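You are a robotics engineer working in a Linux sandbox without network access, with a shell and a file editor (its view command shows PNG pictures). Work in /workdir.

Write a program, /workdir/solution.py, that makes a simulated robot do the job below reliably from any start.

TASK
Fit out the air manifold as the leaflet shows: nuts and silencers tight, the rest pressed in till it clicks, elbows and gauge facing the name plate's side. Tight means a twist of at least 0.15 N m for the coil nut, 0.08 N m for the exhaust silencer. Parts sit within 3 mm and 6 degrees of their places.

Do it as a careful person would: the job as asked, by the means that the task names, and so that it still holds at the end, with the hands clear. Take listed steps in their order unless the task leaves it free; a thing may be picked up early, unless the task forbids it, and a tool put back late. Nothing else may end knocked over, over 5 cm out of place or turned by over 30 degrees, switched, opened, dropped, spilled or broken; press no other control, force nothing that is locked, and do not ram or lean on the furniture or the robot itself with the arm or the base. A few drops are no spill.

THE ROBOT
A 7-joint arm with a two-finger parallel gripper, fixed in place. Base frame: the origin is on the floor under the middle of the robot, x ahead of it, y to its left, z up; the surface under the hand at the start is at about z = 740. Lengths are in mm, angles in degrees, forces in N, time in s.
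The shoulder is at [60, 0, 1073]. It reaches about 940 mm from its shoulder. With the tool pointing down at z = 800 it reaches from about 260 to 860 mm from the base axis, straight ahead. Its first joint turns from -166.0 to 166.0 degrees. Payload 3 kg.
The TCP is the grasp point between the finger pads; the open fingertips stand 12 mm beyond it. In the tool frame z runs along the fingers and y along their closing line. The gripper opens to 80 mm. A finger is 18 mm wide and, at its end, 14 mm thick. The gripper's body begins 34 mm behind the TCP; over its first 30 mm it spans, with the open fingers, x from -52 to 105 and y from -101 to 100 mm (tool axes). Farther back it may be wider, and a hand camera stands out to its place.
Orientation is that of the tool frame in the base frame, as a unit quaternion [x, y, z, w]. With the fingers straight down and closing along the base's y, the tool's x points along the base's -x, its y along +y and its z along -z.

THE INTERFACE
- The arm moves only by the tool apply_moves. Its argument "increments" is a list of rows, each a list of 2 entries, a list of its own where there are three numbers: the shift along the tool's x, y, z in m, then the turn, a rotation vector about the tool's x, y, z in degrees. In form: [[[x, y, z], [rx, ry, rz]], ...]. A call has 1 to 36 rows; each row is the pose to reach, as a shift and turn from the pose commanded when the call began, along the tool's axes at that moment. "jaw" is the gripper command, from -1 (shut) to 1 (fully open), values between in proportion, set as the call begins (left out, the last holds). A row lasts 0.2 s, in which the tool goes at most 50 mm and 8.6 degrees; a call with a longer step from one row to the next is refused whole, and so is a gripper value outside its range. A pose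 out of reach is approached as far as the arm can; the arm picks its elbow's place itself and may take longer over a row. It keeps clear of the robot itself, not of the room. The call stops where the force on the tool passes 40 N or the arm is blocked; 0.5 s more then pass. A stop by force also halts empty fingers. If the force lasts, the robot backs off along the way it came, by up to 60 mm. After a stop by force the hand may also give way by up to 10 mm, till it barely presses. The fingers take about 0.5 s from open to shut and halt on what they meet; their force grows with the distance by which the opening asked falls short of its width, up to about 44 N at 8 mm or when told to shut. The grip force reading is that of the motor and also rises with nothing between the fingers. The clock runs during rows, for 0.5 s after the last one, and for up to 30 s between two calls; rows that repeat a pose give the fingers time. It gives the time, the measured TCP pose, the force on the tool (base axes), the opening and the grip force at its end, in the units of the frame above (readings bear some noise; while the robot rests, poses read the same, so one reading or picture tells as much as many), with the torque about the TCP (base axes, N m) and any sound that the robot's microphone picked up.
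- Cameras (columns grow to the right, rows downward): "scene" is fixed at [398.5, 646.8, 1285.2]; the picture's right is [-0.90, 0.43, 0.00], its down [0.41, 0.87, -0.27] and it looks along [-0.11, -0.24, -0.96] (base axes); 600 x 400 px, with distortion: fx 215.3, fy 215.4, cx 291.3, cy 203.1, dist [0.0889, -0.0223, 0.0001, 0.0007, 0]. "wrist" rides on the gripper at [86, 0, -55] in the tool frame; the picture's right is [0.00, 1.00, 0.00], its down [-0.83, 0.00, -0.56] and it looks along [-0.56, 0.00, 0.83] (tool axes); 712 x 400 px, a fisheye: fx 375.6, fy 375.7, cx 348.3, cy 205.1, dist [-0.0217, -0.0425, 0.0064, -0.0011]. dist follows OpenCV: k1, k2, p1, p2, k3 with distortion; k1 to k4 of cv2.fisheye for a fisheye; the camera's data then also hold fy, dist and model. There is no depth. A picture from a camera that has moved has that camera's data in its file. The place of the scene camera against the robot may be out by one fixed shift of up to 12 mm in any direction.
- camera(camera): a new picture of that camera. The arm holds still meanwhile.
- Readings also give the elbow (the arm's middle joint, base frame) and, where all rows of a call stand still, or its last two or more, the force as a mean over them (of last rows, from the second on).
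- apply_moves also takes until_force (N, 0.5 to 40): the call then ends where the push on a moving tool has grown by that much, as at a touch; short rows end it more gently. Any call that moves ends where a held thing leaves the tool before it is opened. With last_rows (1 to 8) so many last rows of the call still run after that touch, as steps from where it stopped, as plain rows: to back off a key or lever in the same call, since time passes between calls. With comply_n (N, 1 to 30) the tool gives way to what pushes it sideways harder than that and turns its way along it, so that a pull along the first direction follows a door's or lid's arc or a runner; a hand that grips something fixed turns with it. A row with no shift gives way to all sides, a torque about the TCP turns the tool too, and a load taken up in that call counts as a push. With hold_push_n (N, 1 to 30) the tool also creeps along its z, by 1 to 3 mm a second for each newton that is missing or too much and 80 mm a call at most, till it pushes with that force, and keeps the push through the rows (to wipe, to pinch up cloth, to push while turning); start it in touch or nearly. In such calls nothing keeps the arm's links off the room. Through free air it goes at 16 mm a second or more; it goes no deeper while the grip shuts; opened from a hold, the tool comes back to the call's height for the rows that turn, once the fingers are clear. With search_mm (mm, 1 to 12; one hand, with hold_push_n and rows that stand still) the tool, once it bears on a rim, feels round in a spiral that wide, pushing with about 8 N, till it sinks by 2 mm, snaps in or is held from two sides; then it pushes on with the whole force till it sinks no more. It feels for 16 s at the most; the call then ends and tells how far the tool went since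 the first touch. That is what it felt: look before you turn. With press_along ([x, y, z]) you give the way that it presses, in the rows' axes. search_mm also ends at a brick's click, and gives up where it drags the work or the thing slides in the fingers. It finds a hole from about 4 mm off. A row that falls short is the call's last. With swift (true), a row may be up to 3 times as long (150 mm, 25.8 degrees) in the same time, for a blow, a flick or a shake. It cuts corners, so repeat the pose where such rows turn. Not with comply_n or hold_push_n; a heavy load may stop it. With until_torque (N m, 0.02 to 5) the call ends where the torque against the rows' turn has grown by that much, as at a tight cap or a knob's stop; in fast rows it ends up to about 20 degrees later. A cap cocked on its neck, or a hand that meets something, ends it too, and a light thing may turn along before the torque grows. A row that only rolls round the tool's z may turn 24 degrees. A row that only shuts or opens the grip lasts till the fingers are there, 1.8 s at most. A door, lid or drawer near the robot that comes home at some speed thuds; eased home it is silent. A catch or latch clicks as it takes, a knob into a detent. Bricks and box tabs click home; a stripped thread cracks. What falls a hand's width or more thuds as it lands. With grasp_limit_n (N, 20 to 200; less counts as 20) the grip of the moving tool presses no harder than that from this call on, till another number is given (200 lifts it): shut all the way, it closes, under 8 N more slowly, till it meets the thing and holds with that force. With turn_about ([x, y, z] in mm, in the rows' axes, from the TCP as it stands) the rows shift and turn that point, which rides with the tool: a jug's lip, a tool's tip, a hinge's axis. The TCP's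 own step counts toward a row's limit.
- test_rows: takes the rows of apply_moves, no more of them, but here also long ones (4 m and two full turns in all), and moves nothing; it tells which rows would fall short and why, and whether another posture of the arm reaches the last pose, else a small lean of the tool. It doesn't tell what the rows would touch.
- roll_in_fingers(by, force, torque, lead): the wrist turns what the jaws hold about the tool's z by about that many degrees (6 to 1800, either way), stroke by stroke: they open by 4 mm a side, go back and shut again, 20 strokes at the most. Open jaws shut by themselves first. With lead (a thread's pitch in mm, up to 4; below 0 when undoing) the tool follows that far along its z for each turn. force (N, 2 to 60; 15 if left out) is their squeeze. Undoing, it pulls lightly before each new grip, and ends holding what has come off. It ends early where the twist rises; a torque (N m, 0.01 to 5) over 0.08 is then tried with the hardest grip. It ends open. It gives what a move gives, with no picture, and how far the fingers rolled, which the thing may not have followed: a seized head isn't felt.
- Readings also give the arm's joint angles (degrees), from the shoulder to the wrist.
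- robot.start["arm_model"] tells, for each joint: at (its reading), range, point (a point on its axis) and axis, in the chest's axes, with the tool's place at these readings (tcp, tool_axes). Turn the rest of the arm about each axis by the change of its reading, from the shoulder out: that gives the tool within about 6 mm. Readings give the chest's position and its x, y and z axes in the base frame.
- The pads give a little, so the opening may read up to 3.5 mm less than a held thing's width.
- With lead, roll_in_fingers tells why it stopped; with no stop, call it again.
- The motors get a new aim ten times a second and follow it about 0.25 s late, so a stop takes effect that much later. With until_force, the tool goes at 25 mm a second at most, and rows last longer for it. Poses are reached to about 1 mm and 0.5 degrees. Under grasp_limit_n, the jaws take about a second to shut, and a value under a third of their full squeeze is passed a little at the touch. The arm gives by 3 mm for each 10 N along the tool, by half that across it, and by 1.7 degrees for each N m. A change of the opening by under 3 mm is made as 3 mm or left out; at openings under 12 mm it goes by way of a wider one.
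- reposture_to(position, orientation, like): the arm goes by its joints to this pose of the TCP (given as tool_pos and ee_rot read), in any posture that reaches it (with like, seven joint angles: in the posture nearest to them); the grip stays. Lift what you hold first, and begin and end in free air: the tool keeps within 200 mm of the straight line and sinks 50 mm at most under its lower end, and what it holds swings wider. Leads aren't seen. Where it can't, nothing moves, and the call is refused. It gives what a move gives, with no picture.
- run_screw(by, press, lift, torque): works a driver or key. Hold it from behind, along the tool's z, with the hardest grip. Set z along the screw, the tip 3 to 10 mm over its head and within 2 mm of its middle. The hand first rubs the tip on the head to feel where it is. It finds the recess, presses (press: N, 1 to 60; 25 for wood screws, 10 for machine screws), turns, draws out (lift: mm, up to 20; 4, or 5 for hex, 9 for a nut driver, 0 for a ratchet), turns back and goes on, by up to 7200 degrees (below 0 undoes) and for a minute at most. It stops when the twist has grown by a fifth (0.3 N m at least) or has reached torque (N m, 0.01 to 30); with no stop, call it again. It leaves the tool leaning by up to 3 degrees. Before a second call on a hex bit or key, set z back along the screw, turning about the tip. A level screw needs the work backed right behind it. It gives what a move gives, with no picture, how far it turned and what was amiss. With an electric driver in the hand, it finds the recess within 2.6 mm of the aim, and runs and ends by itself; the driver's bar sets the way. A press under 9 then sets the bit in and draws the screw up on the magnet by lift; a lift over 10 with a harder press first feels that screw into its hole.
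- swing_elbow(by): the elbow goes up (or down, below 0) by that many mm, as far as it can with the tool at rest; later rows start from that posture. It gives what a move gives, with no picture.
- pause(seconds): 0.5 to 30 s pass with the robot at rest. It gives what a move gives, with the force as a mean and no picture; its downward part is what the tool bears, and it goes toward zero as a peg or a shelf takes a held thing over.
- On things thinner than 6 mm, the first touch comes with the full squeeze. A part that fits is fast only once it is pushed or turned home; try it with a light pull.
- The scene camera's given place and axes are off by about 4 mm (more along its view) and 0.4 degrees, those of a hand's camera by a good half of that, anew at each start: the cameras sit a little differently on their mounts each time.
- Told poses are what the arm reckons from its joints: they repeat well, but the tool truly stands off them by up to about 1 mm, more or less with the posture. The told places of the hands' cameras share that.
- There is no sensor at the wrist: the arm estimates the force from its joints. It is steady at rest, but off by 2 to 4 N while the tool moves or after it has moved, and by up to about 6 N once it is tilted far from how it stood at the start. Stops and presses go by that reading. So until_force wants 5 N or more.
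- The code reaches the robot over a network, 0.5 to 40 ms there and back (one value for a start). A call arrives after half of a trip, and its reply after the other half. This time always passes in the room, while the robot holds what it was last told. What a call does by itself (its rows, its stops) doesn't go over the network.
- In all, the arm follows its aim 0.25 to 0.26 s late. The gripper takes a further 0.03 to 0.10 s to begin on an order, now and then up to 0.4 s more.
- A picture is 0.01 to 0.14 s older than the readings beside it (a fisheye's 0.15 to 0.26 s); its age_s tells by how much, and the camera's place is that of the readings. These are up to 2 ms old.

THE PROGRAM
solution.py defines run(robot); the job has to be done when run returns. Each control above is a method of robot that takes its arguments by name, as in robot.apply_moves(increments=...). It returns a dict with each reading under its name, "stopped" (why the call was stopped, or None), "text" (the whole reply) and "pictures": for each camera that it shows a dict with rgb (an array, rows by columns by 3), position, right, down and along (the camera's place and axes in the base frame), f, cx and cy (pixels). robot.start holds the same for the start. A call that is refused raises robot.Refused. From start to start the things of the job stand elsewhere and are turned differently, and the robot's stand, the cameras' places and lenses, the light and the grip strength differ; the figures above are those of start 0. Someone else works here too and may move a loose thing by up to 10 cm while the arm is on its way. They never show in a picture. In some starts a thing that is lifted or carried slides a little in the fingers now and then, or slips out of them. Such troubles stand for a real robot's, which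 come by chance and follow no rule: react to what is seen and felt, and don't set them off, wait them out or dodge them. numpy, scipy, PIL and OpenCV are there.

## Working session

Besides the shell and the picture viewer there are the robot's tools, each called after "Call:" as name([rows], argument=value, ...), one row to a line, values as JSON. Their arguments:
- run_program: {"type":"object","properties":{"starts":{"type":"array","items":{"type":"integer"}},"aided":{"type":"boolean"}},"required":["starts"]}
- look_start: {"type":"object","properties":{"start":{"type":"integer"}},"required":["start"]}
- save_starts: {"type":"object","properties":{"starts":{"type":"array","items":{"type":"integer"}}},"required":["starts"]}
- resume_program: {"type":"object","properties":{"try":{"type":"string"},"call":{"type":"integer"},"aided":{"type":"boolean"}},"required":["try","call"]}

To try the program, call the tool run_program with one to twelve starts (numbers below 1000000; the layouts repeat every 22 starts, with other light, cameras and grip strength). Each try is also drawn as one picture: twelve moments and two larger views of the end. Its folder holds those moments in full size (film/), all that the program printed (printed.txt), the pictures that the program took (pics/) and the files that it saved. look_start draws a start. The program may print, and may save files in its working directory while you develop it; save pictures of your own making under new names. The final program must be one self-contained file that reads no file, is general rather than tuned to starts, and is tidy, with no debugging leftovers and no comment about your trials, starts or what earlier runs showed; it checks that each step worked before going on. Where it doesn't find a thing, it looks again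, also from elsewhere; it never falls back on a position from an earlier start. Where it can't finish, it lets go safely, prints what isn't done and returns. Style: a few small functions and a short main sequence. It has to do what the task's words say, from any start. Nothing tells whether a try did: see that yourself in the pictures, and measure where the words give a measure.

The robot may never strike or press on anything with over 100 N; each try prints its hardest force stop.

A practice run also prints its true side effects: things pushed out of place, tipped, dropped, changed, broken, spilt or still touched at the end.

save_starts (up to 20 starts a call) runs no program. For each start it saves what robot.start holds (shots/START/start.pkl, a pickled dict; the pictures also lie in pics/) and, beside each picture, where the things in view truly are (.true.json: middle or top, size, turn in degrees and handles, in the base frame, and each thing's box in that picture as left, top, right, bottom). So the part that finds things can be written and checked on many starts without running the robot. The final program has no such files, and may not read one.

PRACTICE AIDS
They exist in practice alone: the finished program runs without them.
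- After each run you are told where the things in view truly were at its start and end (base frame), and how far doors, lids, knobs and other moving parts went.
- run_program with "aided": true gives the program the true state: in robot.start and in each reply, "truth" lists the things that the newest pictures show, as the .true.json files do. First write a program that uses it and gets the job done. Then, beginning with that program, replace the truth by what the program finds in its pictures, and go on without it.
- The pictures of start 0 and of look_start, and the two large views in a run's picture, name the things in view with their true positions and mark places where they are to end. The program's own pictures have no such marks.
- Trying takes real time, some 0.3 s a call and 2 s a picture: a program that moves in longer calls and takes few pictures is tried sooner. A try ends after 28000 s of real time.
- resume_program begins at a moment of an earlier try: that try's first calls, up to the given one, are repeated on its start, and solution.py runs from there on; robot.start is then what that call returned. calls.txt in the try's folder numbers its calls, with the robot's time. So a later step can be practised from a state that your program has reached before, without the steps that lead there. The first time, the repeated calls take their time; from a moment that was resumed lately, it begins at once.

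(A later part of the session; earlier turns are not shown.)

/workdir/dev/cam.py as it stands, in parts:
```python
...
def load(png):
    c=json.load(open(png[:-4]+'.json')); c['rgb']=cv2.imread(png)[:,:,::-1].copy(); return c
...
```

```bash
cd /workdir/dev; cat src/c_view.py src/e_arm.py
```

```text
# ---------------------------------------------------------------- pictures

MOUNT = pose((86.66, -0.2, -55.4), np.array([[0, 1, 0], [-0.82688, 0, -0.56238], [-0.56238, 0, 0.82688]]).T)
FINGER = [Solid("hand", [(x, y, z) for x in (-10, 10) for y, z in
                         ((-0.4, 12.6), (15, 12.6), (-0.4, -6.6), (10, -34), (27, -34), (27, -21))], step=50)]

# Mean and spread of warmth, greenness and log brightness against the table's, and how greenness follows warmth.
COLOURS = {
    "table": ((0.00, 0.000, -0.15), (0.035, 0.012, 0.35), 0.0),
    "white": ((-0.20, -0.045, 0.20), (0.050, 0.020, 0.30), 0.0),
    "grey": ((-0.26, -0.050, -0.40), (0.060, 0.025, 0.30), 0.0),
    "black": ((-0.22, -0.045, -1.35), (0.100, 0.040, 0.35), 0.0),
    "wood": ((0.60, 0.040, -0.45), (0.150, 0.030, 0.35), 0.05),
    "brass": ((0.85, 0.200, -0.50), (0.250, 0.060, 0.50), 0.2),
    "red": ((1.20, -0.550, -0.60), (0.350, 0.100, 0.40), -0.45),
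    "blue": ((-1.30, 0.000, -0.60), (0.350, 0.080, 0.45), 0.0),
}
NAMES = list(COLOURS) + ["hand", "room"]


def shades(rgb):
    log = np.log(rgb.astype(np.float32) + 6)
    return np.stack([log[..., 0] - log[..., 2], log[..., 1] - (log[..., 0] + log[..., 2]) / 2,
                     np.log(rgb.mean(-1, dtype=np.float32) + 6)], -1)


def table_shade(rgb, tint, widths=(0.04, 0.04)):
    """The most common shade near a tint."""
    seen = shades(rgb).reshape(-1, 3)
    for width in widths:
        weight = np.exp(-0.5 * (((seen[:, :2] - tint) * (1, 2.5) / width) ** 2).sum(1)) * (seen[:, 2] > 3.8) + 1e-9
        shade = weight @ seen / weight.sum()
        tint = shade[:2]
    return shade


def sample(image, pixels):
    return cv2.remap(image, pixels.astype(np.float32), None, cv2.INTER_LINEAR, borderMode=cv2.BORDER_REPLICATE)


class View:
    """One picture of the hand's camera; `fix` is how the camera truly sits on its mount."""

    def __init__(self, picture, gap, fix, tint):
        axes = np.array([picture["right"], picture["down"], picture["along"]], float).T
        self.told = pose(picture["position"], Rotation.from_matrix(axes).as_matrix())
        self.tool = self.told @ inv(MOUNT)
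        self.camera = self.told @ fix
        self.focal = np.array([picture["f"], picture["fy"]])
        self.centre = np.array([picture["cx"], picture["cy"]])
        self.dist = np.r_[picture["dist"][::-1], 1.0]
        self.rgb = cv2.GaussianBlur(picture["rgb"], (0, 0), 0.6)
        self.size = np.array(self.rgb.shape[1::-1])
        self.shade = table_shade(self.rgb[::4, ::4], tint)
        self.fingers = [Thing("finger", FINGER, self.tool @ turn(Z, side) @ shift(y=gap / 2)) for side in (0, 180)]

    @property
    def eye(self):
        return self.camera[:3, 3]

    def project(self, points):
        q = (points - self.eye) @ self.camera[:3, :3]
        r = np.maximum(np.hypot(q[..., 0], q[..., 1]), 1e-9)
        theta = np.minimum(np.arctan2(r, q[..., 2]), 1.4)
        return self.centre + self.focal * q[..., :2] * (theta * np.polyval(self.dist, theta ** 2) / r)[..., None]

    def rays(self, pixels):
        xy = (np.asarray(pixels, float) - self.centre) / self.focal
        theta = r = norm(xy, axis=-1, keepdims=True)
        for _ in range(8):
            theta = np.minimum(r / np.polyval(self.dist, theta ** 2), 1.4)
        return np.concatenate([unit(xy) * np.sin(theta), np.cos(theta)], -1) @ self.camera[:3, :3].T

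    def pixels(self, step=1):
        return np.stack(np.meshgrid(*(np.arange(0, n, step) for n in self.size)), -1)

    def shows(self, pixels):
        return ((pixels > 2) & (pixels < self.size - 3)).all(-1) & (norm(pixels - self.centre, axis=-1) < 0.46 * self.size[0])

    def likeness(self, pixels):
        """How much each of these pixels is like each colour, from 0 to 1."""
        seen = shades(sample(self.rgb, pixels)) - self.shade.astype(np.float32)
        alike = np.zeros((len(NAMES),) + pixels.shape[:-1], np.float32)
        for k, (mean, spread, slope) in enumerate(COLOURS.values()):
            off = seen - np.float32(mean)
            off[..., 1] -= slope * off[..., 0]
            alike[k] = np.exp(-((off / np.float32(spread)) ** 2).sum(-1) / 10)
        return alike

    def trace(self, things, rays):
        """How far each ray from the camera runs among these things, and the colour that it meets."""
        flat = rays.reshape(-1, 3)
        depth, colour = np.full(len(flat), np.inf), np.full(len(flat), NAMES.index("room"))
        for thing in things + self.fingers:
            eye = carry(inv(thing.pose), self.eye)
            for solid in thing.solids:
                towards = solid.centre - eye
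                least = towards @ towards - solid.radius ** 2
                near = np.flatnonzero(flat @ (thing.pose[:3, :3] @ towards) > (np.sqrt(least) if least > 0 else -np.inf))
                if len(near):
                    hit = solid.depth(eye, flat[near] @ thing.pose[:3, :3])
                    first = hit < depth[near]
                    depth[near[first]], colour[near[first]] = hit[first], NAMES.index(solid.colour)
        return depth.reshape(rays.shape[:-1]), colour.reshape(rays.shape[:-1])


# ---------------------------------------------------------------- finding by colour

class Patch:
    """A straightened square of a picture about a point, with what each colour would explain better than `others`."""

    def __init__(self, view, centre, half, others):
        self.eye, self.half, self.range = view.eye, half, norm(centre - view.eye)
        ahead = unit(centre - view.eye)
        right = unit(np.cross(view.camera[:3, 1], ahead))
        self.axes = np.array([right, np.cross(ahead, right), ahead])
        steps = np.arange(-half, half + 1.0)
        self.rays = unit(np.stack(np.broadcast_arrays(steps, steps[:, None], self.range), -1) @ self.axes)
        pixels = view.project(view.eye + self.rays)
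        self.depth, colour = view.trace(others, self.rays)
        alike = view.likeness(pixels)
        alike[NAMES.index("room")] = 0.6
        self.open = view.shows(pixels) & (colour != NAMES.index("hand")) & (self.depth > self.range - 20)
        self.gain = (alike - np.take_along_axis(alike, colour[None], 0)) * self.open

    def flat(self, points):
        q = (points - self.eye) @ self.axes.T
        return q[:, :2] * self.range / q[:, 2:] + self.half

    def match(self, thing, floor, reach, normal=Z):
        """The score of a thing shifted by up to `reach` across `normal` to where it fits best, and that pose."""
        size = 2 * (self.half - reach) + 1
        labels = np.full((size, size), 255, np.uint8)
        for solid in sorted(thing.solids, key=lambda s: -norm(carry(thing.pose, s.centre) - self.eye)):
            corners = carry(thing.pose, solid.corners)
            if corners[:, 2].max() > floor + 2:
                outline = cv2.convexHull(np.int32((self.flat(corners) - reach) * 16))
                cv2.fillConvexPoly(labels, outline, NAMES.index(solid.colour), shift=4)
        scores = sum(cv2.matchTemplate(self.gain[k], np.float32(labels == k), cv2.TM_CCORR)
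                     for k in {NAMES.index(solid.colour) for solid in thing.solids})
        _, score, _, (u, v) = cv2.minMaxLoc(scores)
        centre = thing.centre()
        ray = np.r_[self.flat(centre[None])[0] + (u, v) - reach - self.half, self.range] @ self.axes
        moved = self.eye + ray * ((centre - self.eye) @ normal) / (ray @ normal)
        return score, pose(moved - centre) @ thing.pose


def presence(view, thing, others):
    """How much better the picture is explained with the thing than without it, and over how many mm2."""
    patch = Patch(view, thing.centre(), 40, others)
    depth, colour = view.trace([thing], patch.rays)
    shown = patch.open & (depth < patch.depth)
    return np.take_along_axis(patch.gain, colour[None], 0)[0][shown].sum() / max(shown.sum(), 40), shown.sum()


def find_slab(views, thing, size, height, others, table=None):
    """Lays the pictures out flat at a height, and gives the pose of the best rectangle of the thing's colour."""
    cell, half = (4, 190) if table else (8, 180)
    steps = cell * np.arange(-half, half + 1.0)
    frame = pose(np.r_[(table.pose if table else shift(400))[:2, 3], height])
    grid = carry(frame, np.stack(np.broadcast_arrays(steps, steps[:, None], 0), -1))
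    total, weight = np.zeros(grid.shape[:2]), np.zeros(grid.shape[:2])
    for view in views:
        pixels, offset = view.project(grid), grid - view.eye
        seen = view.shows(pixels)
        seen[seen] = view.trace(others, unit(offset[seen]))[0] > norm(offset[seen], axis=1)
        total += seen * (np.minimum(4 * view.likeness(pixels)[NAMES.index(thing.solids[0].colour)], 2) - 1)
        weight += seen
    votes = total / np.maximum(weight, 1)
    if table:
        votes[(abs(carry(inv(table.pose), grid)[..., :2]) > table.solids[0].corners[:, :2].max(0)).any(-1)] = -1
    inner = np.round(np.divide(size, cell)).astype(int)
    best = -np.inf, None
    for yaw in range(180):
        turned = cv2.warpAffine(votes, cv2.getRotationMatrix2D((half, half), yaw, 1), votes.shape)
        sums = [cv2.boxFilter(turned, -1, tuple((inner // 2 * 2 + 1 + rim).tolist()), normalize=False) for rim in (0, 6)]
        _, score, _, (u, v) = cv2.minMaxLoc(2 * sums[0] - sums[1])
        if score > best[0]:
            best = score, frame @ turn(Z, yaw) @ shift(steps[u], steps[v])
    return best[1]


def find_leaflet(views, table):
    """The pose of the leaflet, from where its foot and its sides hide the table."""
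    rim = np.array([(x, 0, 0, 0, -1, 0) for x in range(-200, 201, 40)]
                   + [(210 * side, y, 0, side, 0, 0) for side in (-1, 1) for y in range(20, 120, 20)])
    places = np.array([(x, y, 0) for x in range(-400, 401, 8) for y in range(0, 300, 6)])
    bare = [view.likeness(view.pixels())[NAMES.index("table")] for view in views]
    best = -np.inf, None
    for yaw in range(-12, 13, 3):
        score = np.zeros(len(places))
        for side in (-1, 1):
            border = carry(turn(Z, yaw) @ LEAFLET_SLOPE, rim[:, :3] + 7 * side * rim[:, 3:])
            points = carry(table.pose, places[:, None] + border)
            for view, image in zip(views, bare):
                pixels = view.project(points)
                score += side * ((sample(image, pixels) - 0.3) * view.shows(pixels)).sum(1)
        if score.max() > best[0]:
            best = score.max(), table.pose @ pose(places[score.argmax()]) @ turn(Z, yaw)
    return best[1]


# ---------------------------------------------------------------- fitting by edges

def outline(view, thing, others):
    """Points and tangents of the edges of a thing that show in a picture."""
    point, tangent, n1, n2 = np.vstack([s.edges for s in thing.solids]).transpose(1, 0, 2)
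    towards = carry(inv(thing.pose), view.eye) - point
    front1, front2 = (towards * n1).sum(1) > 0, (towards * n2).sum(1) > 0
    sharp = (front1 != front2) | (front1 & ((n1 * n2).sum(1) < 0.55))
    point, tangent = carry(thing.pose, point[sharp]), tangent[sharp] @ thing.pose[:3, :3].T
    depth, _ = view.trace(others + [thing], unit(point - view.eye))
    shown = (depth > norm(point - view.eye, axis=1) - 1.5) & view.shows(view.project(point))
    return point[shown], tangent[shown]


def find_edges(view, points, tangents, reach):
    """Looks across each expected edge: its pixel, its normal, how far off it is seen, and how clearly."""
    pixels = view.project(points)
    normals = unit(view.project(points + 0.2 * tangents) - pixels) @ np.array([[0, 1], [-1, 0]])
    steps = np.arange(-reach - 1, reach + 1.01, 0.5)
    profile = sample(view.rgb.astype(np.float32), pixels[:, None] + steps[:, None] * normals[:, None])
    change = (profile[:, 2:] - profile[:, :-2]) / np.sqrt(profile.mean((1, 2), keepdims=True) + 10)
    grey = change.mean(2, keepdims=True)
    strength = np.sqrt(grey[..., 0] ** 2 + 4 * ((change - grey) ** 2).sum(2))
    peak = (strength[:, 1:-1] >= strength[:, 2:]) & (strength[:, 1:-1] > strength[:, :-2])
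    merit = peak * np.sqrt(strength[:, 1:-1]) * np.exp(-0.5 * (steps[2:-2] / reach) ** 2)
    k, rows = merit.argmax(1) + 1, np.arange(len(points))
    before, best, after = strength[rows, k - 1], strength[rows, k], strength[rows, k + 1]
    offsets = steps[k + 1] + np.clip(0.25 * (after - before) / (2 * best - before - after + 1e-6), -0.5, 0.5)
    return pixels, normals, offsets, np.clip(best - 0.3, 0, 1) * (merit.max(1) > 0)


def fit(views, thing, others, spread, reaches=(5, 3, 2, 2), axes=np.eye(3), fix=None):
    """Moves a thing till its edges lie on those seen; gives its pose and how well they then agree.

    `spread` is how far off its place and turn may be, along `axes`. With `fix`, the camera's seat is fitted too."""
    scale = np.r_[spread, () if fix is None else (3, 3, 3, 0.3, 0.3, 0.3)]

    def arrange(x):
        twist = x * scale
        for view in views if fix is not None else ():
            view.camera = view.told @ nudged(fix, twist[6:])
        return nudged(thing.pose, np.r_[axes @ twist[:3], axes @ twist[3:6]])

    x, agreement = np.zeros(len(scale)), 0.0
    for reach in reaches:
        T = arrange(x)
        outlines = [(view, *outline(view, thing.at(T), others)) for view in views]
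        seen = [(view, points, *find_edges(view, points, tangents, reach))
                for view, points, tangents in outlines if len(points)]
        if not seen:
            break
        columns = []
        for step in np.eye(len(x)) * 0.01:
            move = arrange(x + step) @ inv(T)
            columns.append(np.concatenate([((view.project(carry(move, points)) - pixels) * normals).sum(1) / 0.01
                                           for view, points, pixels, normals, *_ in seen]))
        J, dx = np.array(columns).T, np.zeros(len(x))
        offsets, clarity = (np.concatenate([s[k] for s in seen]) for k in (4, 5))
        for _ in range(5):
            weight = clarity / (1 + ((offsets - J @ dx) / (reach / 3)) ** 2) ** 2
            dx = np.linalg.solve(J.T @ (J * weight[:, None]) + np.eye(len(x)), J.T @ (weight * offsets) - x)
        x, agreement = x + dx, weight.mean()
    return arrange(x), agreement
# ---------------------------------------------------------------- the arm

SHOULDER = np.array([60.0, 0.0, 1073.0])
UPPER, FORE = np.array([82.5, 0.0, 316.0]), np.array([-82.5, 0.0, 384.0])
WRIST_OFFSET, TOOL_LENGTH = 88.0, 207.0
LIMITS = np.array([[-164, 164], [-99, 99], [-164, 164], [22, 174], [-164, 164], [-33, 179], [-209, 119]], float)


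def links(q):
    """The poses of the forearm's end and of the tool at the joint angles q."""
    elbow = pose(SHOULDER) @ turn(Z, q[0]) @ turn(Y, q[1]) @ turn(Z, q[2]) @ pose(UPPER) @ turn(Y, q[3])
    wrist = elbow @ pose(FORE) @ turn(Z, q[4])
    return wrist, wrist @ turn(Y, q[5]) @ shift(-WRIST_OFFSET) @ turn(Z, q[6]) @ shift(z=TOOL_LENGTH)


def spun(vectors, axis, angles):
    """Each row of vectors turned about the y (1) or z (2) axis by its own angle in radians."""
    i, j = (axis + 1) % 3, (axis + 2) % 3
    out, c, s = np.array(vectors), np.cos(angles), np.sin(angles)
    out[..., i], out[..., j] = c * vectors[..., i] - s * vectors[..., j], s * vectors[..., i] + c * vectors[..., j]
    return out


def postures(tool):
    """All sets of joint angles that put the tool there, one for each degree of the last joint."""
    q7 = np.radians(np.arange(*LIMITS[6]))
    axes = spun(np.repeat(tool[:3, None, :3], len(q7), 1), 2, q7)
    reach = tool[:3, 3] - TOOL_LENGTH * tool[:3, 2] - SHOULDER + WRIST_OFFSET * axes[..., 0].T
    bend = ((reach ** 2).sum(1) - UPPER @ UPPER - FORE @ FORE) / (2 * norm(UPPER) * norm(FORE))
    q4 = np.radians(angle_between(UPPER, FORE)) + np.arccos(np.clip(bend, -1, 1))
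    in_forearm = spun(np.tile(UPPER, (len(q7), 1)), 1, -q4) + FORE
    in_wrist = np.einsum("ni,inj->nj", reach, axes)
    sine = -in_wrist[:, 1] / in_forearm[:, 0]
    ok = np.tile(np.flatnonzero((abs(bend) < 1) & (abs(sine) < 1)), 2)
    q4, q7, q5 = q4[ok], q7[ok], np.arcsin(sine[ok])
    q5[len(ok) // 2:] = np.pi - q5[len(ok) // 2:]
    q6 = np.arctan2(in_forearm[ok, 0] * np.cos(q5), in_forearm[ok, 2]) - np.arctan2(in_wrist[ok, 0], in_wrist[ok, 2])
    R = spun(spun(spun(axes[:, ok], 1, q6), 2, q5), 1, q4)
    q = np.degrees([np.arctan2(R[1, :, 2], R[0, :, 2]), np.arccos(np.clip(R[2, :, 2], -1, 1)),
                    np.arctan2(R[2, :, 1], -R[2, :, 0]), q4, q5, q6, q7]).T
    q = np.vstack([q, q * (1, -1, 1, 1, 1, 1, 1) + (180, 0, 180, 0, 0, 0, 0)])
    q[:, :6] = wrapped(q[:, :6])
    return q[joint_room(q).min(1) > 3]


def joint_room(q):
    return np.minimum(q - LIMITS[:, 0], LIMITS[:, 1] - q)


def strain(q):
    """How awkward a posture is: near a joint's end, or with the elbow swung aside."""
    return 3 * np.exp(-joint_room(q) / 10).sum(-1) + (q[..., 2] / 40) ** 2 + (q[..., 4] / 120) ** 2


def posture(tool, near=None):
    """The easiest posture for a tool pose, or the one nearest to `near`; None if it is out of reach."""
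    q = postures(tool)
    q = q[abs(q[:, 2]) < 75]
    if not len(q):
        return None
    return q[np.argmin(strain(q) + (0 if near is None else (((q - near) / 15) ** 2).sum(1)))]


def hand_pose(place, azimuth, lean=0.0):
    """Fingers down with the camera looking towards `azimuth`; a positive lean lowers the camera."""
    return pose(place) @ turn(Z, azimuth) @ turn(Y, 180 - lean)
```

```bash
cd /workdir/dev; cat lib.py data.py exp_lib.py t_slab.py; cat e3.py; cat pr.sh mke.sh
```

```text
import sys,time,glob as _g
for f in sorted(_g.glob('/workdir/dev/src/*.py')): exec(compile(open(f).read(),f,'exec'))
from data import *
np.set_printoptions(precision=1,suppress=True,linewidth=200)
def overlay(v,things,others=(),k=1,gamma=.7,color=(0,255,0)):
    im=cv2.resize((255*(v.rgb/255)**gamma).astype(np.uint8),None,fx=k,fy=k,interpolation=cv2.INTER_CUBIC)
    for t in things:
        P,_=outline(v,t,[o for o in others if o is not t])
        for p in (v.project(P)+.5)*k-.5: cv2.circle(im,(int(round(p[0])),int(round(p[1]))),0,color,-1)
    return im
def crop(v,t,others=(),size=200,half=None):
    P,_=outline(v,t,[o for o in others if o is not t]); px=v.project(P); cs=v.project(t.corners()); c=(cs.max(0)+cs.min(0))/2; h=half or (cs.max(0)-cs.min(0)).max()/2+10; s=size/2/h
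    im=cv2.warpAffine((255*(v.rgb/255)**.65).astype(np.uint8),np.array([[s,0,size/2-s*c[0]],[0,s,size/2-s*c[1]]]),(size,size),flags=cv2.INTER_CUBIC)
    for p in (px-c)*s+size/2: cv2.circle(im,(int(round(p[0])),int(round(p[1]))),0,(0,255,0),-1)
    return im
import glob,pickle,json,os
from cam import load,sheet
def pics(run): return [load(f) for f in sorted(glob.glob(f'../runs/{run}/pics/*wrist.png'))]
import pickle
np.set_printoptions(precision=1,suppress=True,linewidth=200)
class A:
    def __init__(s,robot):
        s.r=robot; s.note(robot.start,'start'); s.aim=s.tool
    def note(s,o,tag):
        s.o=o; s.tool=pose(o['tool_pos'],Rotation.from_quat(o['ee_rot']).as_matrix()); s.q=np.array(o['joint angles'])
        extra=[l for l in o.get('text','').split('\n') if l.split(':')[0] not in ('t','tool_pos','ee_rot','force','ft_torque','finger_gap','finger_force','joint angles','elbow','chest position','chest axes','mean force')]
        print(tag,'t',o['t'],o['tool_pos'],'F',o['force'],'T',o['ft_torque'],'gap',o['finger_gap'],o['finger_force'],' | '.join(extra)[:400] if tag!='start' else '')
        return o
    def go(s,T,tag='go'):
        q=posture(T); assert q is not None,T
        s.note(s.r.reposture_to(position=T[:3,3].tolist(),orientation=Rotation.from_matrix(T[:3,:3]).as_quat().tolist(),like=q.tolist()),tag); s.aim=T
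    def rows(s,Ts):
        out=[]
        for T in Ts:
            D=inv(s.aim)@T; out.append([(D[:3,3]/1000).tolist(),Rotation.from_matrix(D[:3,:3]).as_rotvec(degrees=True).tolist()])
        return out
    def move(s,T,step=20,still=0,tag='move',**kw):
        tw=twist_between(s.aim,T); n=max(1,int(np.ceil(max(norm(tw[:3])/step,norm(tw[3:])/7))))
        o=s.note(s.r.apply_moves(increments=s.rows([nudged(s.aim,tw*(i+1)/n) for i in range(n)]+[T]*still),**kw),tag)
        s.aim=s.tool if o['stopped'] or 'hold_push_n' in kw else T
        return o
    def jaw(s,w,**kw): return s.move(s.aim,tag='jaw %g'%w,jaw=w/40-1,**kw)
    def pic(s,name):
        s.r.pause(seconds=.5); o=s.r.camera(camera='wrist'); pickle.dump(o,open(name+'.pkl','wb'))
        return o
    def truth(s,o,name):
        print('   truth',[(t['centre'],t['yaw'],t['tilt']) for t in o.get('truth',[]) if name in t['name'] and norm(np.array(t['centre'])-s.tool[:3,3])<90])
BLOCK=shift(565.2,119.6,774)@turn(Z,-90.4)
up=lambda T,h: shift(z=h)@T
def grasp(place,az,lean=0): return hand_pose(place,az,lean)
RACK=shift(514.9,424.9,760)@turn(Z,-90.05); PRACK=shift(584.9,-180,756)@turn(Z,-90.05)
def lying(x,y,z,h,tip=0): return shift(x,y,z)@turn(Z,h)@turn(Y,90+tip)
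def tilted_pick(P,point,lean,height):
    """tool pose with the pad's middle over a point of the part, camera down on the head's side"""
    T=hand_pose(carry(P,point),heading(P[:3,2])+180,lean); T[2,3]=740+height; return T@shift(z=-3)
def placed(H,G,az):
    """part upright on H, hand leaning toward az"""
    P=pose(H[:3,3]); return P@turn(Z,az-heading(-(P@G)[:3,2]))
def low(T):
    w,_=links(posture(T)); return posture(T),w[:3,3]
from lib import *
ims=[]
for s in range(22,33):
    t0=time.time(); P=pics(f'008_start{s}')[1:]
    tint=table_shade(np.vstack([p['rgb'][::4,::4] for p in P]),(.14,.05),(.12,.1,.08,.06,.05,.04,.04,.04))[:2]
    V=[View(p,0,np.eye(4),tint) for p in P]
    T=lambda n:Thing(n,SCENERY[n],np.eye(4))
    table=T('table'); table.pose=find_slab(V,table,(1200,700),740,[])
    if table.pose[:2,1]@table.pose[:2,3]<0: table.pose=table.pose@turn(Z,180)
    table.pose,ag=fit(V,table,[],(20,20,.1,.01,.01,2),(12,8,5,3))
    leaf=T('leaflet'); leaf.pose=find_slab(V,leaf,(430,200),740,[],table)
    if leaf.pose[:2,1]@table.pose[:2,1]<0: leaf.pose=leaf.pose@turn(Z,180)
    L0=inv(table.pose)@leaf.pose
    leaf.pose,ag2=fit(V,leaf,[],(30,30,.1,.01,.01,5),(20,12,8,5,3))
    L=inv(table.pose)@leaf.pose
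    print(s,tint*100,table.pose[:3,3],heading(table.pose[:,0]).round(1),round(ag,2),'leaf',L0[:2,3],heading(L0[:,0]).round(),L[:2,3],heading(L[:,0]).round(1),round(ag2,2))
    th=[table,leaf]
    for n,size,h in (('block',(268,84),34),('rack',(220,130),20),('plug rack',(190,50),16)):
        t=T(n); p=find_slab(V,t,size,740+h,th[1:],table)
        r=[fit(V,t.at(p@turn(Z,a)),th,(5,5,1,.01,.01,3),(6,4,3,2)) for a in (0,180)]
        t.pose=max(r,key=lambda r:r[1])[0]; th.append(t); L=inv(table.pose)@t.pose
        print('    ',n,t.pose[:3,3],L[:2,3],heading(L[:,0]).round(1),[round(x[1],2) for x in r])
    print('  t',time.time()-t0)
    if s<25: ims+=[overlay(V[k],th,th) for k in (2,8,9)]
sheet(ims,3,'/tmp/a.png')
def stand(a,name,P,point,height,width,H,az,stem,drop,lean=25):
    T=tilted_pick(P,point,lean,height); G=inv(P)@T
    a.go(up(T,120)); a.jaw(width+12); a.move(up(T,25)); a.pic(name+'_pre')
    a.move(T,until_force=8); a.jaw(0); a.move(up(T,120)); a.truth(a.pic(name+'_held'),name)
    Q=placed(H,G,az); print(low(Q@G))
    a.go(up(Q@G,140)); a.move(up(Q@G,stem+5)); a.truth(a.pic(name+'_hover'),name)
    o=a.move(up(Q@G,drop),until_force=6,step=3,tag='down'); a.truth(a.pic(name+'_down'),name)
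    a.jaw(width+10); a.move(up(a.aim,100)); a.truth(a.pic(name+'_stood'),name)
    return Q
def fit_in(a,name,Q,G,width,P,stem):
    a.go(up(Q@G,120)); a.jaw(width+12); a.move(up(Q@G,35)); a.truth(a.pic(name+'_pre2'),name)
    a.move(Q@G,until_force=8); a.jaw(0); a.move(up(Q@G,120)); a.truth(a.pic(name+'_held2'),name)
    a.go(up(P@G,100)); a.move(up(P@G,stem+5)); a.truth(a.pic(name+'_hover2'),name)
    a.move(up(P@G,-2),until_force=6,step=3,tag='down'); print('   above seat',a.tool[2,3]-(P@G)[2,3]); a.truth(a.pic(name+'_down2'),name)
def press(a,name,width):
    for f in (8,14,20,26,30): a.move(a.aim,still=8,hold_push_n=f,tag='push%d'%f)
    a.truth(a.pic(name+'_pressed'),name)
    a.jaw(width+6); a.move(up(a.tool,90)); a.truth(a.pic(name+'_done'),name)
def run(robot):
    a=A(robot)
    a.go(hand_pose((426,-309,900),27.7-90)); a.jaw(40)
    C=shift(426.25,-308.96,740)@turn(Z,27.73); G=hand_pose((0,0,24),-90)
    a.go(up(C@G,40)); a.move(C@G,until_force=8); a.jaw(0); a.move(up(C@G,140))
    P=BLOCK@shift(0,14,0); a.go(up(P@G,110)); a.move(up(P@G,48)); a.move(up(P@G,-3),until_force=6,tag='down'); a.jaw(38); a.move(up(a.tool,100))
    Q=stand(a,'plug',lying(340.56,-137.48,753,24.41),(0,2.5,13),15,31,PRACK@shift(62,0),-110,8,3)
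    fit_in(a,'plug',Q,hand_pose((0,0,24),-90),26,BLOCK@shift(0,45,14),8); press(a,'plug',26)
    Q=stand(a,'elbow',lying(340.54,451.5,747,125.86),(0,-8,16),13.5,30,RACK@shift(-85,-34),150,14,3)
    fit_in(a,'elbow',Q,hand_pose((0,-3,21),90),14,BLOCK@shift(-16,-26),14); press(a,'elbow',14)
    Q=stand(a,'gauge',lying(670.23,420.56,750,-103.28),(0,0,33),14,41,RACK@shift(-85,-34),150,14,2)
    fit_in(a,'gauge',Q,hand_pose((0,0,38),90),20,BLOCK@shift(-117,0)@turn(Z,-90),14); press(a,'gauge',20)
sed 's/joints allow a turn[^]]*]//; s/: the force on the tool changed.*/ FORCE/' /workdir/runs/$1/printed.txt | cut -c1-${2:-240}
cat old/src0/a_geometry.py old/src0/b_shapes.py old/src0/c_view.py old/src0/e_arm.py exp_lib.py $1 > ../solution.py
```

View /workdir/start0/pics/000_scene.png

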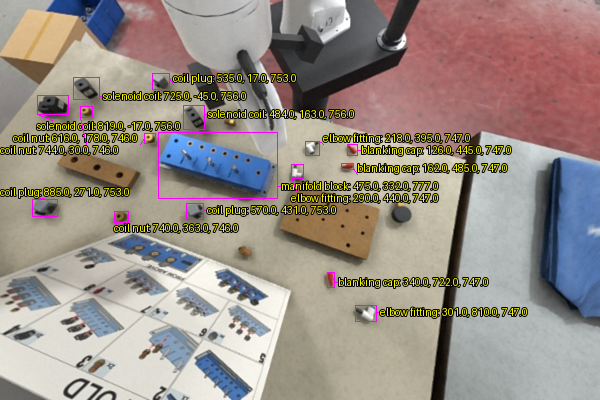

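View /workdir/start0/pics/000_wrist.png

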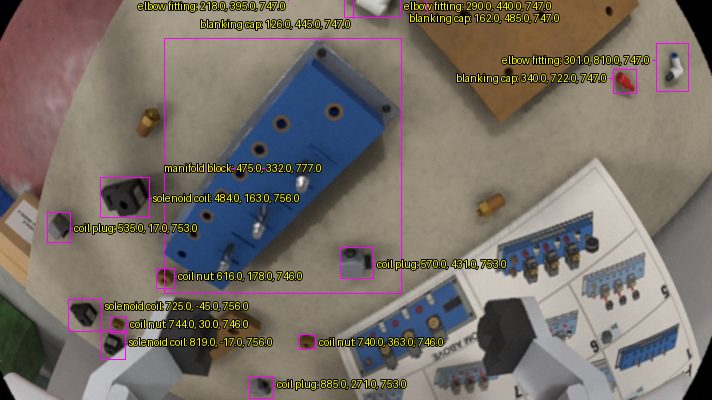

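```bash
cd /workdir; ls runs runs/008_start22 runs/008_start22/pics runs/012_start2 shots/0 shots/0/pics; sh dev/pr.sh 008_start22; cat dev/cam.py; python3 -c "
import json
d=json.load(open('shots/0/pics/000_scene.true.json')); print(json.dumps(d)[:3000])"
```

```text
runs:
003_start2
004_start2
005_start2
006_start5
007_start2
008_start22
008_start23
008_start24
008_start25
008_start26
008_start27
008_start28
008_start29
008_start30
008_start31
008_start32
009_start2
010_start2
011_start2
012_start2

runs/008_start22:
calls.txt
film
film.png
pics
printed.txt
solution.py

runs/008_start22/pics:
000_scene.json
000_scene.png
000_wrist.json
000_wrist.png
005_wrist.json
005_wrist.png
008_wrist.json
008_wrist.png
012_wrist.json
012_wrist.png
015_wrist.json
015_wrist.png
019_wrist.json
019_wrist.png
022_wrist.json
022_wrist.png
026_wrist.json
026_wrist.png
029_wrist.json
029_wrist.png
033_wrist.json
033_wrist.png
036_wrist.json
036_wrist.png
040_wrist.json
040_wrist.png
043_wrist.json
043_wrist.png

runs/012_start2:
calls.txt
elbow_done.pkl
elbow_down.pkl
elbow_down2.pkl
elbow_held.pkl
elbow_held2.pkl
elbow_hover.pkl
elbow_hover2.pkl
elbow_pre.pkl
elbow_pre2.pkl
elbow_pressed.pkl
elbow_stood.pkl
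film
film.png
gauge_done.pkl
gauge_down.pkl
gauge_down2.pkl
gauge_held.pkl
gauge_held2.pkl
gauge_hover.pkl
gauge_hover2.pkl
gauge_pre.pkl
gauge_pre2.pkl
gauge_pressed.pkl
gauge_stood.pkl
pics
plug_done.pkl
plug_down.pkl
plug_down2.pkl
plug_held.pkl
plug_held2.pkl
plug_hover.pkl
plug_hover2.pkl
plug_pre.pkl
plug_pre2.pkl
plug_pressed.pkl
plug_stood.pkl
printed.txt
solution.py

shots/0:
pics
start.pkl

shots/0/pics:
000_scene.json
000_scene.png
000_scene.true.json
000_wrist.json
000_wrist.png
000_wrist.true.json
import numpy as np, cv2, json, pickle
def axes(c): return np.array([c['right'],c['down'],c['along']],float).T
def project(c,P):
    P=np.asarray(P,float); q=(P-np.array(c['position']))@axes(c)
    k=c['dist']
    if c['model']=='fisheye':
        r=np.hypot(q[...,0],q[...,1]); th=np.arctan2(r,q[...,2]); t2=th*th
        s=th*(1+t2*(k[0]+t2*(k[1]+t2*(k[2]+t2*k[3]))))/np.maximum(r,1e-9)
        x,y=q[...,0]*s,q[...,1]*s
    else:
        a,b=q[...,0]/q[...,2],q[...,1]/q[...,2]; r2=a*a+b*b; s=1+r2*(k[0]+r2*(k[1]+r2*k[4]))
        x=a*s+2*k[2]*a*b+k[3]*(r2+2*a*a); y=b*s+k[2]*(r2+2*b*b)+2*k[3]*a*b
    return np.stack([c['cx']+c['f']*x,c['cy']+c['fy']*y],-1)
def rays(c,uv):
    uv=np.asarray(uv,float); x=(uv[...,0]-c['cx'])/c['f']; y=(uv[...,1]-c['cy'])/c['fy']; k=c['dist']
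    if c['model']=='fisheye':
        rd=np.hypot(x,y); th=rd.copy()
        for _ in range(20):
            t2=th*th; th=np.minimum(rd/(1+t2*(k[0]+t2*(k[1]+t2*(k[2]+t2*k[3])))),1.45)
        s=np.sin(th)/np.maximum(rd,1e-9); q=np.stack([x*s,y*s,np.cos(th)],-1)
    else:
        a,b=x.copy(),y.copy()
        for _ in range(20):
            r2=a*a+b*b; s=1+r2*(k[0]+r2*(k[1]+r2*k[4])); a,b=x/s,y/s
        q=np.stack([a,b,np.ones_like(a)],-1); q/=np.linalg.norm(q,axis=-1,keepdims=True)
    return q@axes(c).T
def on_plane(c,uv,z):
    d=rays(c,uv); o=np.array(c['position']); return o+d*((z-o[2])/d[...,2])[...,None]
def load(png):
    c=json.load(open(png[:-4]+'.json')); c['rgb']=cv2.imread(png)[:,:,::-1].copy(); return c
def plane_view(c,o,ex,ey,w,h,res):
    u,v=np.meshgrid((np.arange(w)-w/2)*res,(np.arange(h)-h/2)*res)
    P=np.array(o,float)+u[...,None]*np.array(ex,float)+v[...,None]*np.array(ey,float)
    uv=project(c,P).astype(np.float32)
    return cv2.remap(c['rgb'],uv[...,0],uv[...,1],cv2.INTER_CUBIC)
def tri(cs,uvs):
    A=np.zeros((3,3));b=np.zeros(3)
    for c,uv in zip(cs,uvs):
        d=rays(c,np.array(uv,float)); M=np.eye(3)-np.outer(d,d); A+=M; b+=M@np.array(c['position'])
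    return np.linalg.solve(A,b)
def sheet(ims,n,path):
    h=max(i.shape[0] for i in ims);w=max(i.shape[1] for i in ims)
    ims=[cv2.copyMakeBorder(i,0,h-i.shape[0],0,w-i.shape[1],0) for i in ims]
    while len(ims)%n: ims.append(np.zeros_like(ims[0]))
    cv2.imwrite(path,np.vstack([np.hstack(ims[i:i+n]) for i in range(0,len(ims),n)])[:,:,::-1])
{"time_s": 0.0, "things": [{"name": "manifold block", "centre": [475.0, 332.0, 777.0], "size": [300.0, 100.0, 75.0], "yaw": -42.0, "tilt": 0, "foot_top_z": [740.0, 815.0], "box": [158, 132, 277, 198]}, {"name": "solenoid coil", "centre": [819.0, -17.0, 756.0], "size": [28.0, 60.0, 32.0], "yaw": -111.0, "tilt": 0, "foot_top_z": [740.0, 772.0], "box": [37, 95, 68, 114]}, {"name": "solenoid coil", "centre": [484.0, 163.0, 756.0], "size": [28.0, 60.0, 32.0], "yaw": -170.0, "tilt": 0, "foot_top_z": [740.0, 772.0], "box": [183, 105, 204, 129]}, {"name": "solenoid coil", "centre": [725.0, -45.0, 756.0], "size": [28.0, 60.0, 32.0], "yaw": -166.0, "tilt": 0, "foot_top_z": [740.0, 772.0], "box": [73, 77, 99, 99]}, {"name": "coil nut", "centre": [740.0, 363.0, 746.0], "size": [23.0, 23.0, 12.0], "yaw": 96.0, "tilt": 0, "foot_top_z": [740.0, 752.0], "box": [114, 211, 128, 222]}, {"name": "coil plug", "centre": [885.0, 271.0, 753.0], "size": [26.0, 31.0, 35.0], "yaw": 83.0, "tilt": 90, "foot_top_z": [740.0, 766.0], "box": [32, 199, 57, 216]}, {"name": "elbow fitting", "centre": [290.0, 440.0, 747.0], "size": [14.0, 30.0, 38.0], "yaw": 149.0, "tilt": 90, "foot_top_z": [740.0, 754.0], "box": [291, 164, 303, 178]}, {"name": "blanking cap", "centre": [340.0, 722.0, 747.0], "size": [14.0, 14.0, 30.0], "yaw": 71.0, "tilt": 90, "foot_top_z": [740.0, 754.0], "box": [327, 272, 334, 287]}, {"name": "coil nut", "centre": [616.0, 178.0, 746.0], "size":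 [23.0, 23.0, 12.0], "yaw": -101.0, "tilt": 0, "foot_top_z": [740.0, 752.0], "box": [144, 133, 155, 143]}, {"name": "coil plug", "centre": [535.0, 17.0, 753.0], "size": [26.0, 31.0, 35.0], "yaw": -17.0, "tilt": 90, "foot_top_z": [740.0, 766.0], "box": [152, 73, 169, 89]}, {"name": "elbow fitting", "centre": [301.0, 810.0, 747.0], "size": [14.0, 30.0, 38.0], "yaw": -144.0, "tilt": 90, "foot_top_z": [740.0, 754.0], "box": [355, 305, 376, 321]}, {"name": "blanking cap", "centre": [162.0, 485.0, 747.0], "size": [14.0, 14.0, 30.0], "yaw": -19.0, "tilt": 90, "foot_top_z": [740.0, 754.0], "box": [341, 163, 353, 169]}, {"name": "coil nut", "centre": [744.0, 30.0, 746.0], "size": [23.0, 23.0, 12.0], "yaw": 70.0, "tilt": 0, "foot_top_z": [740.0, 752.0], "box": [80, 106, 92, 117]}, {"name": "coil plug", "centre": [570.0, 431.0, 753.0], "size": [26.0, 31.0, 35.0], "yaw": 135.0, "tilt": 90, "foot_top_z": [740.0, 766.0], "box": [186, 203, 203, 219]}, {"name": "elbow fitting", "centre": [218.0, 395.0, 747.0], "size": [14.0, 30.0, 38.0], "yaw": 91.0, "tilt": 90, "foot_top_z": [740.0, 754.0], "box": [305, 141, 319, 155]}, {"name": "blanking cap", "centre": [126.0, 445.0, 747.0], "size": [14.0, 14.0, 30.0], "yaw": -77.0, "tilt": 90, "foot_top_z": [740.0, 754.0], "box": [347, 144, 357, 155]}]}
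```

```bash
cd /workdir/dev; cat t_map.py; cat ../runs/008_start22/solution.py | tail -40; cat ../runs/008_start22/calls.txt | head -50; python3 t_map.py
```

```text
for f in ('a_geometry','b_shapes','c_view','e_arm'): exec(open(f'src/{f}.py').read())
np.set_printoptions(precision=0,suppress=True,linewidth=200)
def clear(q):
    w,_=links(q); return min(carry(w,[(0,0,0),(0,-80,0)])[:,2]-55-740)
for lean,z in ((-65,776),(-60,776),(40,776),(25,756),(-50,756)):
    print('lean',lean,'  rows r, columns = direction the hand leans to (180 = to robot) 0..345')
    for r in range(300,900,50):
        s=''
        for d in range(0,181,15):
            T=hand_pose((60+r,0,z),d if lean<0 else d+180,lean); q=posture(T)
            s+='      .   ' if q is None else '%4d(%4.1f)'%(clear(q),strain(q))
        print(r,s)
    q = np.vstack([q, q * (1, -1, 1, 1, 1, 1, 1) + (180, 0, 180, 0, 0, 0, 0)])
    q[:, :6] = wrapped(q[:, :6])
    return q[joint_room(q).min(1) > 3]


def joint_room(q):
    return np.minimum(q - LIMITS[:, 0], LIMITS[:, 1] - q)


def strain(q):
    """How awkward a posture is: near a joint's end, or with the elbow swung aside."""
    return 3 * np.exp(-joint_room(q) / 10).sum(-1) + (q[..., 2] / 40) ** 2 + (q[..., 4] / 120) ** 2


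def posture(tool, near=None):
    """The easiest posture for a tool pose, or the one nearest to `near`; None if it is out of reach."""
    q = postures(tool)
    q = q[abs(q[:, 2]) < 75]
    if not len(q):
        return None
    return q[np.argmin(strain(q) + (0 if near is None else (((q - near) / 15) ** 2).sum(1)))]


def hand_pose(place, azimuth, lean=0.0):
    """Fingers down with the camera looking towards `azimuth`; a positive lean lowers the camera."""
    return pose(place) @ turn(Z, azimuth) @ turn(Y, 180 - lean)


import pickle
def run(robot):
    robot.apply_moves(increments=[[[0,0,0],[0,0,0]]],jaw=-1)
    k=0; out=[]
    for r,lean,azs in ((360,-25,range(110,-51,-32)),(560,-10,range(-50,111,32))):
        for az in azs:
            T=hand_pose((0,0,0),az,lean); eye=np.array([60+r*np.cos(np.radians(az)),r*np.sin(np.radians(az)),1090]); T[:3,3]=eye-T[:3,:3]@MOUNT[:3,3]
            q=posture(T)
            try: o=robot.reposture_to(position=T[:3,3].tolist(),orientation=Rotation.from_matrix(T[:3,:3]).as_quat().tolist(),like=q.tolist())
            except robot.Refused as e: print('refused',r,az,e); continue
            if o['stopped']: print(o['stopped'])
            robot.pause(seconds=0.5); robot.camera(camera='wrist')
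1 1.2 s apply_moves
2 4.3 s reposture_to
3 5.4 s pause
4 5.4 s camera
5 7.0 s reposture_to
6 8.1 s pause
7 8.1 s camera
8 10.1 s reposture_to
9 11.1 s pause
10 11.2 s camera
11 13.6 s reposture_to
12 14.6 s pause
13 14.7 s camera
14 16.3 s reposture_to
15 17.3 s pause
16 17.4 s camera
17 19.8 s reposture_to
18 20.8 s pause
19 20.8 s camera
20 22.8 s reposture_to
21 23.9 s pause
22 23.9 s camera
23 26.4 s reposture_to
24 27.4 s pause
25 27.4 s camera
26 29.1 s reposture_to
27 30.1 s pause
28 30.2 s camera
29 31.8 s reposture_to
30 32.9 s pause
31 32.9 s camera
32 35.3 s reposture_to
33 36.3 s pause
34 36.4 s camera
35 38.0 s reposture_to
36 39.1 s pause
37 39.1 s camera
lean -65   rows r, columns = direction the hand leans to (180 = to robot) 0..345
300  148( 0.0) 148( 0.0) 147( 0.1) 147( 0.1) 147( 0.2) 147( 0.3) 147( 0.5) 148( 0.8) 144( 1.3) 137( 2.0) 129( 3.1)  29( 4.3)  74( 4.6)
350  148( 0.0) 148( 0.0) 147( 0.0) 147( 0.1) 146( 0.1) 146( 0.2) 147( 0.4) 147( 0.6) 148( 1.1) 144( 1.5) 138( 2.4) 128( 4.0)  83( 5.1)
400  148( 0.0) 147( 0.0) 147( 0.0) 146( 0.1) 145( 0.1) 145( 0.2) 145( 0.3) 146( 0.5) 147( 0.9) 148( 1.3) 145( 1.9) 135( 3.7)  87( 6.2)
450  148( 0.0) 147( 0.0) 146( 0.0) 145( 0.1) 143( 0.1) 143( 0.2) 144( 0.3) 145( 0.5) 146( 0.8) 147( 1.1) 148( 1.7) 141( 3.5)      .   
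500  148( 0.1) 147( 0.1) 145( 0.1) 143( 0.1) 141( 0.1) 141( 0.2) 141( 0.3) 143( 0.5) 145( 0.7) 146( 1.0) 147( 1.6) 145( 3.4)      .   
550  148( 0.7) 146( 0.5) 143( 0.2) 141( 0.2) 138( 0.2) 138( 0.2) 138( 0.3) 140( 0.4) 142( 0.7) 145( 1.0) 147( 1.5) 148( 3.3)      .   
600       .         .         .    136( 0.6) 135( 0.2) 134( 0.2) 135( 0.3) 136( 0.4) 139( 0.8) 143( 0.9) 146( 1.4) 148( 3.2)      .   
650       .         .         .         .    126( 1.2) 128( 0.3) 130( 0.3) 133( 0.4) 136( 0.7) 140( 0.9) 144( 1.4) 147( 3.0)      .   
700       .         .         .         .         .    117( 1.5) 123( 0.4) 126( 0.4) 130( 0.7) 136( 0.8) 141( 1.3) 146( 2.7)      .   
750       .         .         .         .         .         .    110( 1.4) 118( 0.5) 123( 0.6) 130( 0.8) 138( 1.2) 145( 2.4)      .   
800       .         .         .         .         .         .         .    103( 1.6) 114( 0.7) 121( 0.8) 131( 1.1) 141( 2.0)      .   
850       .         .         .         .         .         .         .         .         .    107( 1.0) 118( 1.1) 131( 1.7) -10( 2.4)
lean -60   rows r, columns = direction the hand leans to (180 = to robot) 0..345
300  160( 0.0) 160( 0.0) 160( 0.1) 159( 0.1) 159( 0.2) 159( 0.3) 160( 0.6) 160( 0.9) 159( 1.5) 154( 2.2) 148( 3.3)  50( 4.9)  83( 5.5)
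350  160( 0.0) 160( 0.0) 159( 0.0) 159( 0.1) 159( 0.1) 159( 0.3) 159( 0.4) 160( 0.7) 160( 1.1) 160( 1.6) 155( 2.4) 148( 4.4)  92( 6.8)
400  160( 0.0) 160( 0.0) 159( 0.0) 158( 0.1) 157( 0.1) 157( 0.2) 158( 0.3) 159( 0.6) 159( 0.9) 160( 1.3) 160( 2.0) 155( 3.9)      .   
450  160( 0.0) 160( 0.0) 159( 0.0) 157( 0.1) 156( 0.1) 156( 0.2) 156( 0.3) 157( 0.5) 158( 0.8) 159( 1.1) 160( 1.7) 159( 3.7)      .   
500  160( 0.1) 159( 0.1) 158( 0.1) 156( 0.1) 154( 0.1) 153( 0.2) 154( 0.3) 155( 0.5) 156( 0.7) 158( 1.0) 159( 1.6) 160( 3.5)      .   
550  160( 0.2) 159( 0.2) 156( 0.1) 154( 0.1) 151( 0.1) 151( 0.2) 151( 0.3) 152( 0.4) 154( 0.8) 156( 1.0) 159( 1.5) 160( 3.3)      .   
600       .         .         .    151( 0.3) 148( 0.2) 147( 0.2) 146( 0.3) 148( 0.4) 151( 0.7) 154( 0.9) 157( 1.4) 159( 3.1)      .   
650       .         .         .         .    142( 0.5) 142( 0.3) 142( 0.3) 144( 0.4) 146( 0.6) 151( 0.8) 155( 1.3) 158( 2.8)      .   
700       .         .         .         .         .    134( 0.7) 136( 0.3) 138( 0.4) 141( 0.6) 146( 0.8) 152( 1.2) 156( 2.4)      .   
750       .         .         .         .         .         .    126( 0.9) 130( 0.4) 134( 0.5) 140( 0.7) 146( 1.1) 153( 2.0)      .   
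800       .         .         .         .         .         .         .    117( 1.2) 124( 0.6) 130( 0.7) 138( 1.0) 148( 1.6) 122( 5.0)
850       .         .         .         .         .         .         .         .         .    114( 0.9) 121( 1.0) 130( 1.4)   9( 1.5)
lean 40   rows r, columns = direction the hand leans to (180 = to robot) 0..345
300  195( 0.3) 196( 0.4) 195( 0.5) 195( 0.7) 195( 0.9) 195( 1.2) 195( 1.4) 195( 1.8) 195( 2.1) 195( 2.6) 196( 3.3) 196( 5.6)      .   
350  194( 0.2) 196( 0.3) 195( 0.4) 195( 0.6) 194( 0.9) 194( 1.1) 193( 1.4) 194( 1.7) 194( 1.8) 195( 2.1) 195( 2.6) 195( 4.6)      .   
400  194( 0.2) 196( 0.3) 195( 0.4) 195( 0.7) 194( 1.0) 193( 1.3) 192( 1.7) 192( 2.0) 193( 2.0) 194( 2.0) 195( 2.3) 195( 4.0)  92( 6.1)
450  194( 0.2) 196( 0.3) 195( 0.5) 194( 0.8) 193( 1.2) 193( 1.7) 191( 2.2) 131( 2.3) 107( 2.0)  93( 2.2) 195( 2.2) 194( 3.6) 108( 5.1)
500  194( 0.2) 195( 0.3) 195( 0.5) 194( 0.9) 193( 1.4) 192( 2.1) 146( 2.5) 136( 2.2) 114( 2.0)  86( 1.7) 194( 2.3) 194( 3.3) 122( 4.2)
550  194( 0.2) 195( 0.3) 195( 0.6) 194( 1.1) 192( 1.8) 191( 2.8) 148( 2.4) 140( 2.1) 123( 1.9)  89( 1.6)  89( 2.2) 194( 3.2) 125( 3.4)
600  194( 0.2) 195( 0.4) 194( 0.8) 193( 1.4) 192( 2.4) 155( 2.9) 150( 2.3) 144( 1.9) 132( 1.8)  98( 1.6)  84( 1.5)  85( 2.5) 125( 2.7)
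650       .    195( 1.4) 193( 1.4) 192( 2.2) 190( 3.5) 157( 2.9) 152( 2.1) 147( 1.8) 140( 1.6) 113( 1.5)  83( 1.1)  83( 1.4)  83( 1.7)
700       .         .         .         .    163( 6.2) 159( 3.0) 155( 2.0) 150( 1.5) 145( 1.3) 134( 1.3)  88( 1.1)  83( 0.8)  83( 0.9)
750       .         .         .         .         .         .    157( 1.9) 152( 1.3) 147( 1.0) 143( 0.9) 133( 0.9)  83( 0.6)  83( 0.5)
800       .         .         .         .         .         .         .    151( 1.2) 146( 0.7) 141( 0.6) 133( 0.5) 116( 0.4)  83( 0.3)
850       .         .         .         .         .         .         .         .         .    131( 0.7) 120( 0.5) 100( 0.4)  83( 0.3)
lean 25   rows r, columns = direction the hand leans to (180 = to robot) 0..345
300  184( 0.6) 185( 0.7) 185( 0.8) 185( 0.9) 185( 1.2) 185( 1.4) 184( 1.6) 111( 1.8) 185( 2.0) 185( 2.2) 185( 2.8) 184( 4.7) 132( 5.2)
350  183( 0.3) 185( 0.4) 185( 0.6) 185( 0.8) 184( 1.1) 184( 1.4) 183( 1.8) 128( 2.0) 115( 1.7) 184( 2.2) 185( 2.5) 184( 3.9) 139( 3.9)
400  183( 0.2) 185( 0.3) 185( 0.5) 185( 0.8) 184( 1.2) 183( 1.7) 146( 1.9) 135( 1.7) 117( 1.4) 115( 1.7) 185( 2.4) 117( 3.2) 141( 3.0)
450  183( 0.2) 185( 0.3) 185( 0.5) 184( 0.9) 184( 1.4) 153( 2.1) 149( 1.7) 141( 1.5) 124( 1.4) 112( 1.1) 113( 1.6) 112( 2.4) 138( 2.2)
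500  183( 0.2) 185( 0.3) 185( 0.6) 184( 1.0) 183( 1.6) 155( 2.0) 151( 1.6) 146( 1.3) 133( 1.2) 115( 1.0) 111( 0.9) 111( 1.3) 111( 1.4)
550  183( 0.2) 185( 0.3) 185( 0.6) 184( 1.2) 183( 2.0) 156( 1.9) 153( 1.4) 149( 1.1) 143( 1.0) 122( 0.9) 111( 0.7) 111( 0.7) 111( 0.8)
600  184( 0.2) 185( 0.4) 185( 0.7) 184( 1.4) 183( 2.5) 156( 1.9) 154( 1.3) 151( 0.9) 147( 0.8) 142( 0.7) 115( 0.6) 111( 0.4) 111( 0.4)
650  184( 0.2) 185( 0.5) 184( 0.9) 183( 1.8) 161( 3.1) 158( 1.9) 155( 1.2) 151( 0.8) 149( 0.5) 145( 0.4) 138( 0.4) 113( 0.3) 111( 0.2)
700  185( 0.9) 185( 1.0) 183( 1.5) 182( 2.8) 163( 3.6) 159( 1.9) 155( 1.1) 152( 0.6) 147( 0.4) 142( 0.3) 134( 0.2) 118( 0.2) 111( 0.1)
750       .         .         .         .         .    161( 2.2) 156( 1.0) 151( 0.5) 146( 0.3) 138( 0.2) 128( 0.2) 117( 0.1) 111( 0.1)
800       .         .         .         .         .         .         .    150( 0.8) 143( 0.4) 135( 0.2) 125( 0.2) 115( 0.1) 111( 0.1)
850       .         .         .         .         .         .         .         .         .         .    121( 0.8) 114( 0.5) 111( 0.5)
lean -50   rows r, columns = direction the hand leans to (180 = to robot) 0..345
300  161( 0.1) 161( 0.1) 161( 0.1) 160( 0.2) 160( 0.3) 160( 0.4) 161( 0.7) 161( 1.1) 160( 1.5) 157( 2.1) 153( 3.0) 149( 5.3)      .   
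350  161( 0.0) 161( 0.0) 160( 0.1) 160( 0.1) 159( 0.2) 159( 0.3) 160( 0.5) 160( 0.8) 161( 1.1) 161( 1.6) 159( 2.3) 158( 4.5)      .   
400  161( 0.0) 161( 0.0) 160( 0.0) 159( 0.1) 158( 0.1) 158( 0.2) 158( 0.4) 159( 0.6) 160( 0.9) 160( 1.3) 161( 1.9) 161( 4.1)      .   
450  161( 0.0) 161( 0.0) 159( 0.0) 158( 0.1) 157( 0.1) 156( 0.2) 156( 0.3) 157( 0.5) 158( 0.8) 159( 1.1) 160( 1.7) 160( 3.7)      .   
500  161( 0.0) 160( 0.0) 159( 0.0) 157( 0.1) 156( 0.1) 154( 0.2) 154( 0.3) 155( 0.5) 156( 0.7) 158( 1.0) 159( 1.5) 159( 3.3)      .   
550  161( 0.1) 160( 0.1) 158( 0.1) 156( 0.1) 154( 0.1) 152( 0.2) 151( 0.3) 152( 0.4) 153( 0.8) 156( 0.9) 158( 1.4) 158( 2.9)      .   
600  161( 0.6) 160( 0.4) 157( 0.2) 154( 0.1) 151( 0.1) 149( 0.2) 147( 0.2) 148( 0.4) 149( 0.6) 153( 0.8) 155( 1.3) 156( 2.5) 120( 5.8)
650       .         .         .    149( 1.0) 147( 0.3) 144( 0.2) 143( 0.2) 143( 0.3) 144( 0.5) 147( 0.8) 152( 1.1) 153( 2.1) 124( 4.7)
700       .         .         .         .         .    140( 0.4) 138( 0.3) 137( 0.3) 139( 0.5) 141( 0.7) 146( 1.0) 150( 1.7) 127( 3.7)
750       .         .         .         .         .         .    129( 0.6) 130( 0.4) 130( 0.4) 132( 0.6) 138( 0.9) 144( 1.4)  27( 2.1)
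800       .         .         .         .         .         .         .    118( 1.0) 120( 0.5) 121( 0.5) 123( 0.8) 127( 1.1)  27( 1.1)
850       .         .         .         .         .         .         .         .         .    104( 0.8) 102( 0.8)  91( 0.9)  29( 0.7)
```

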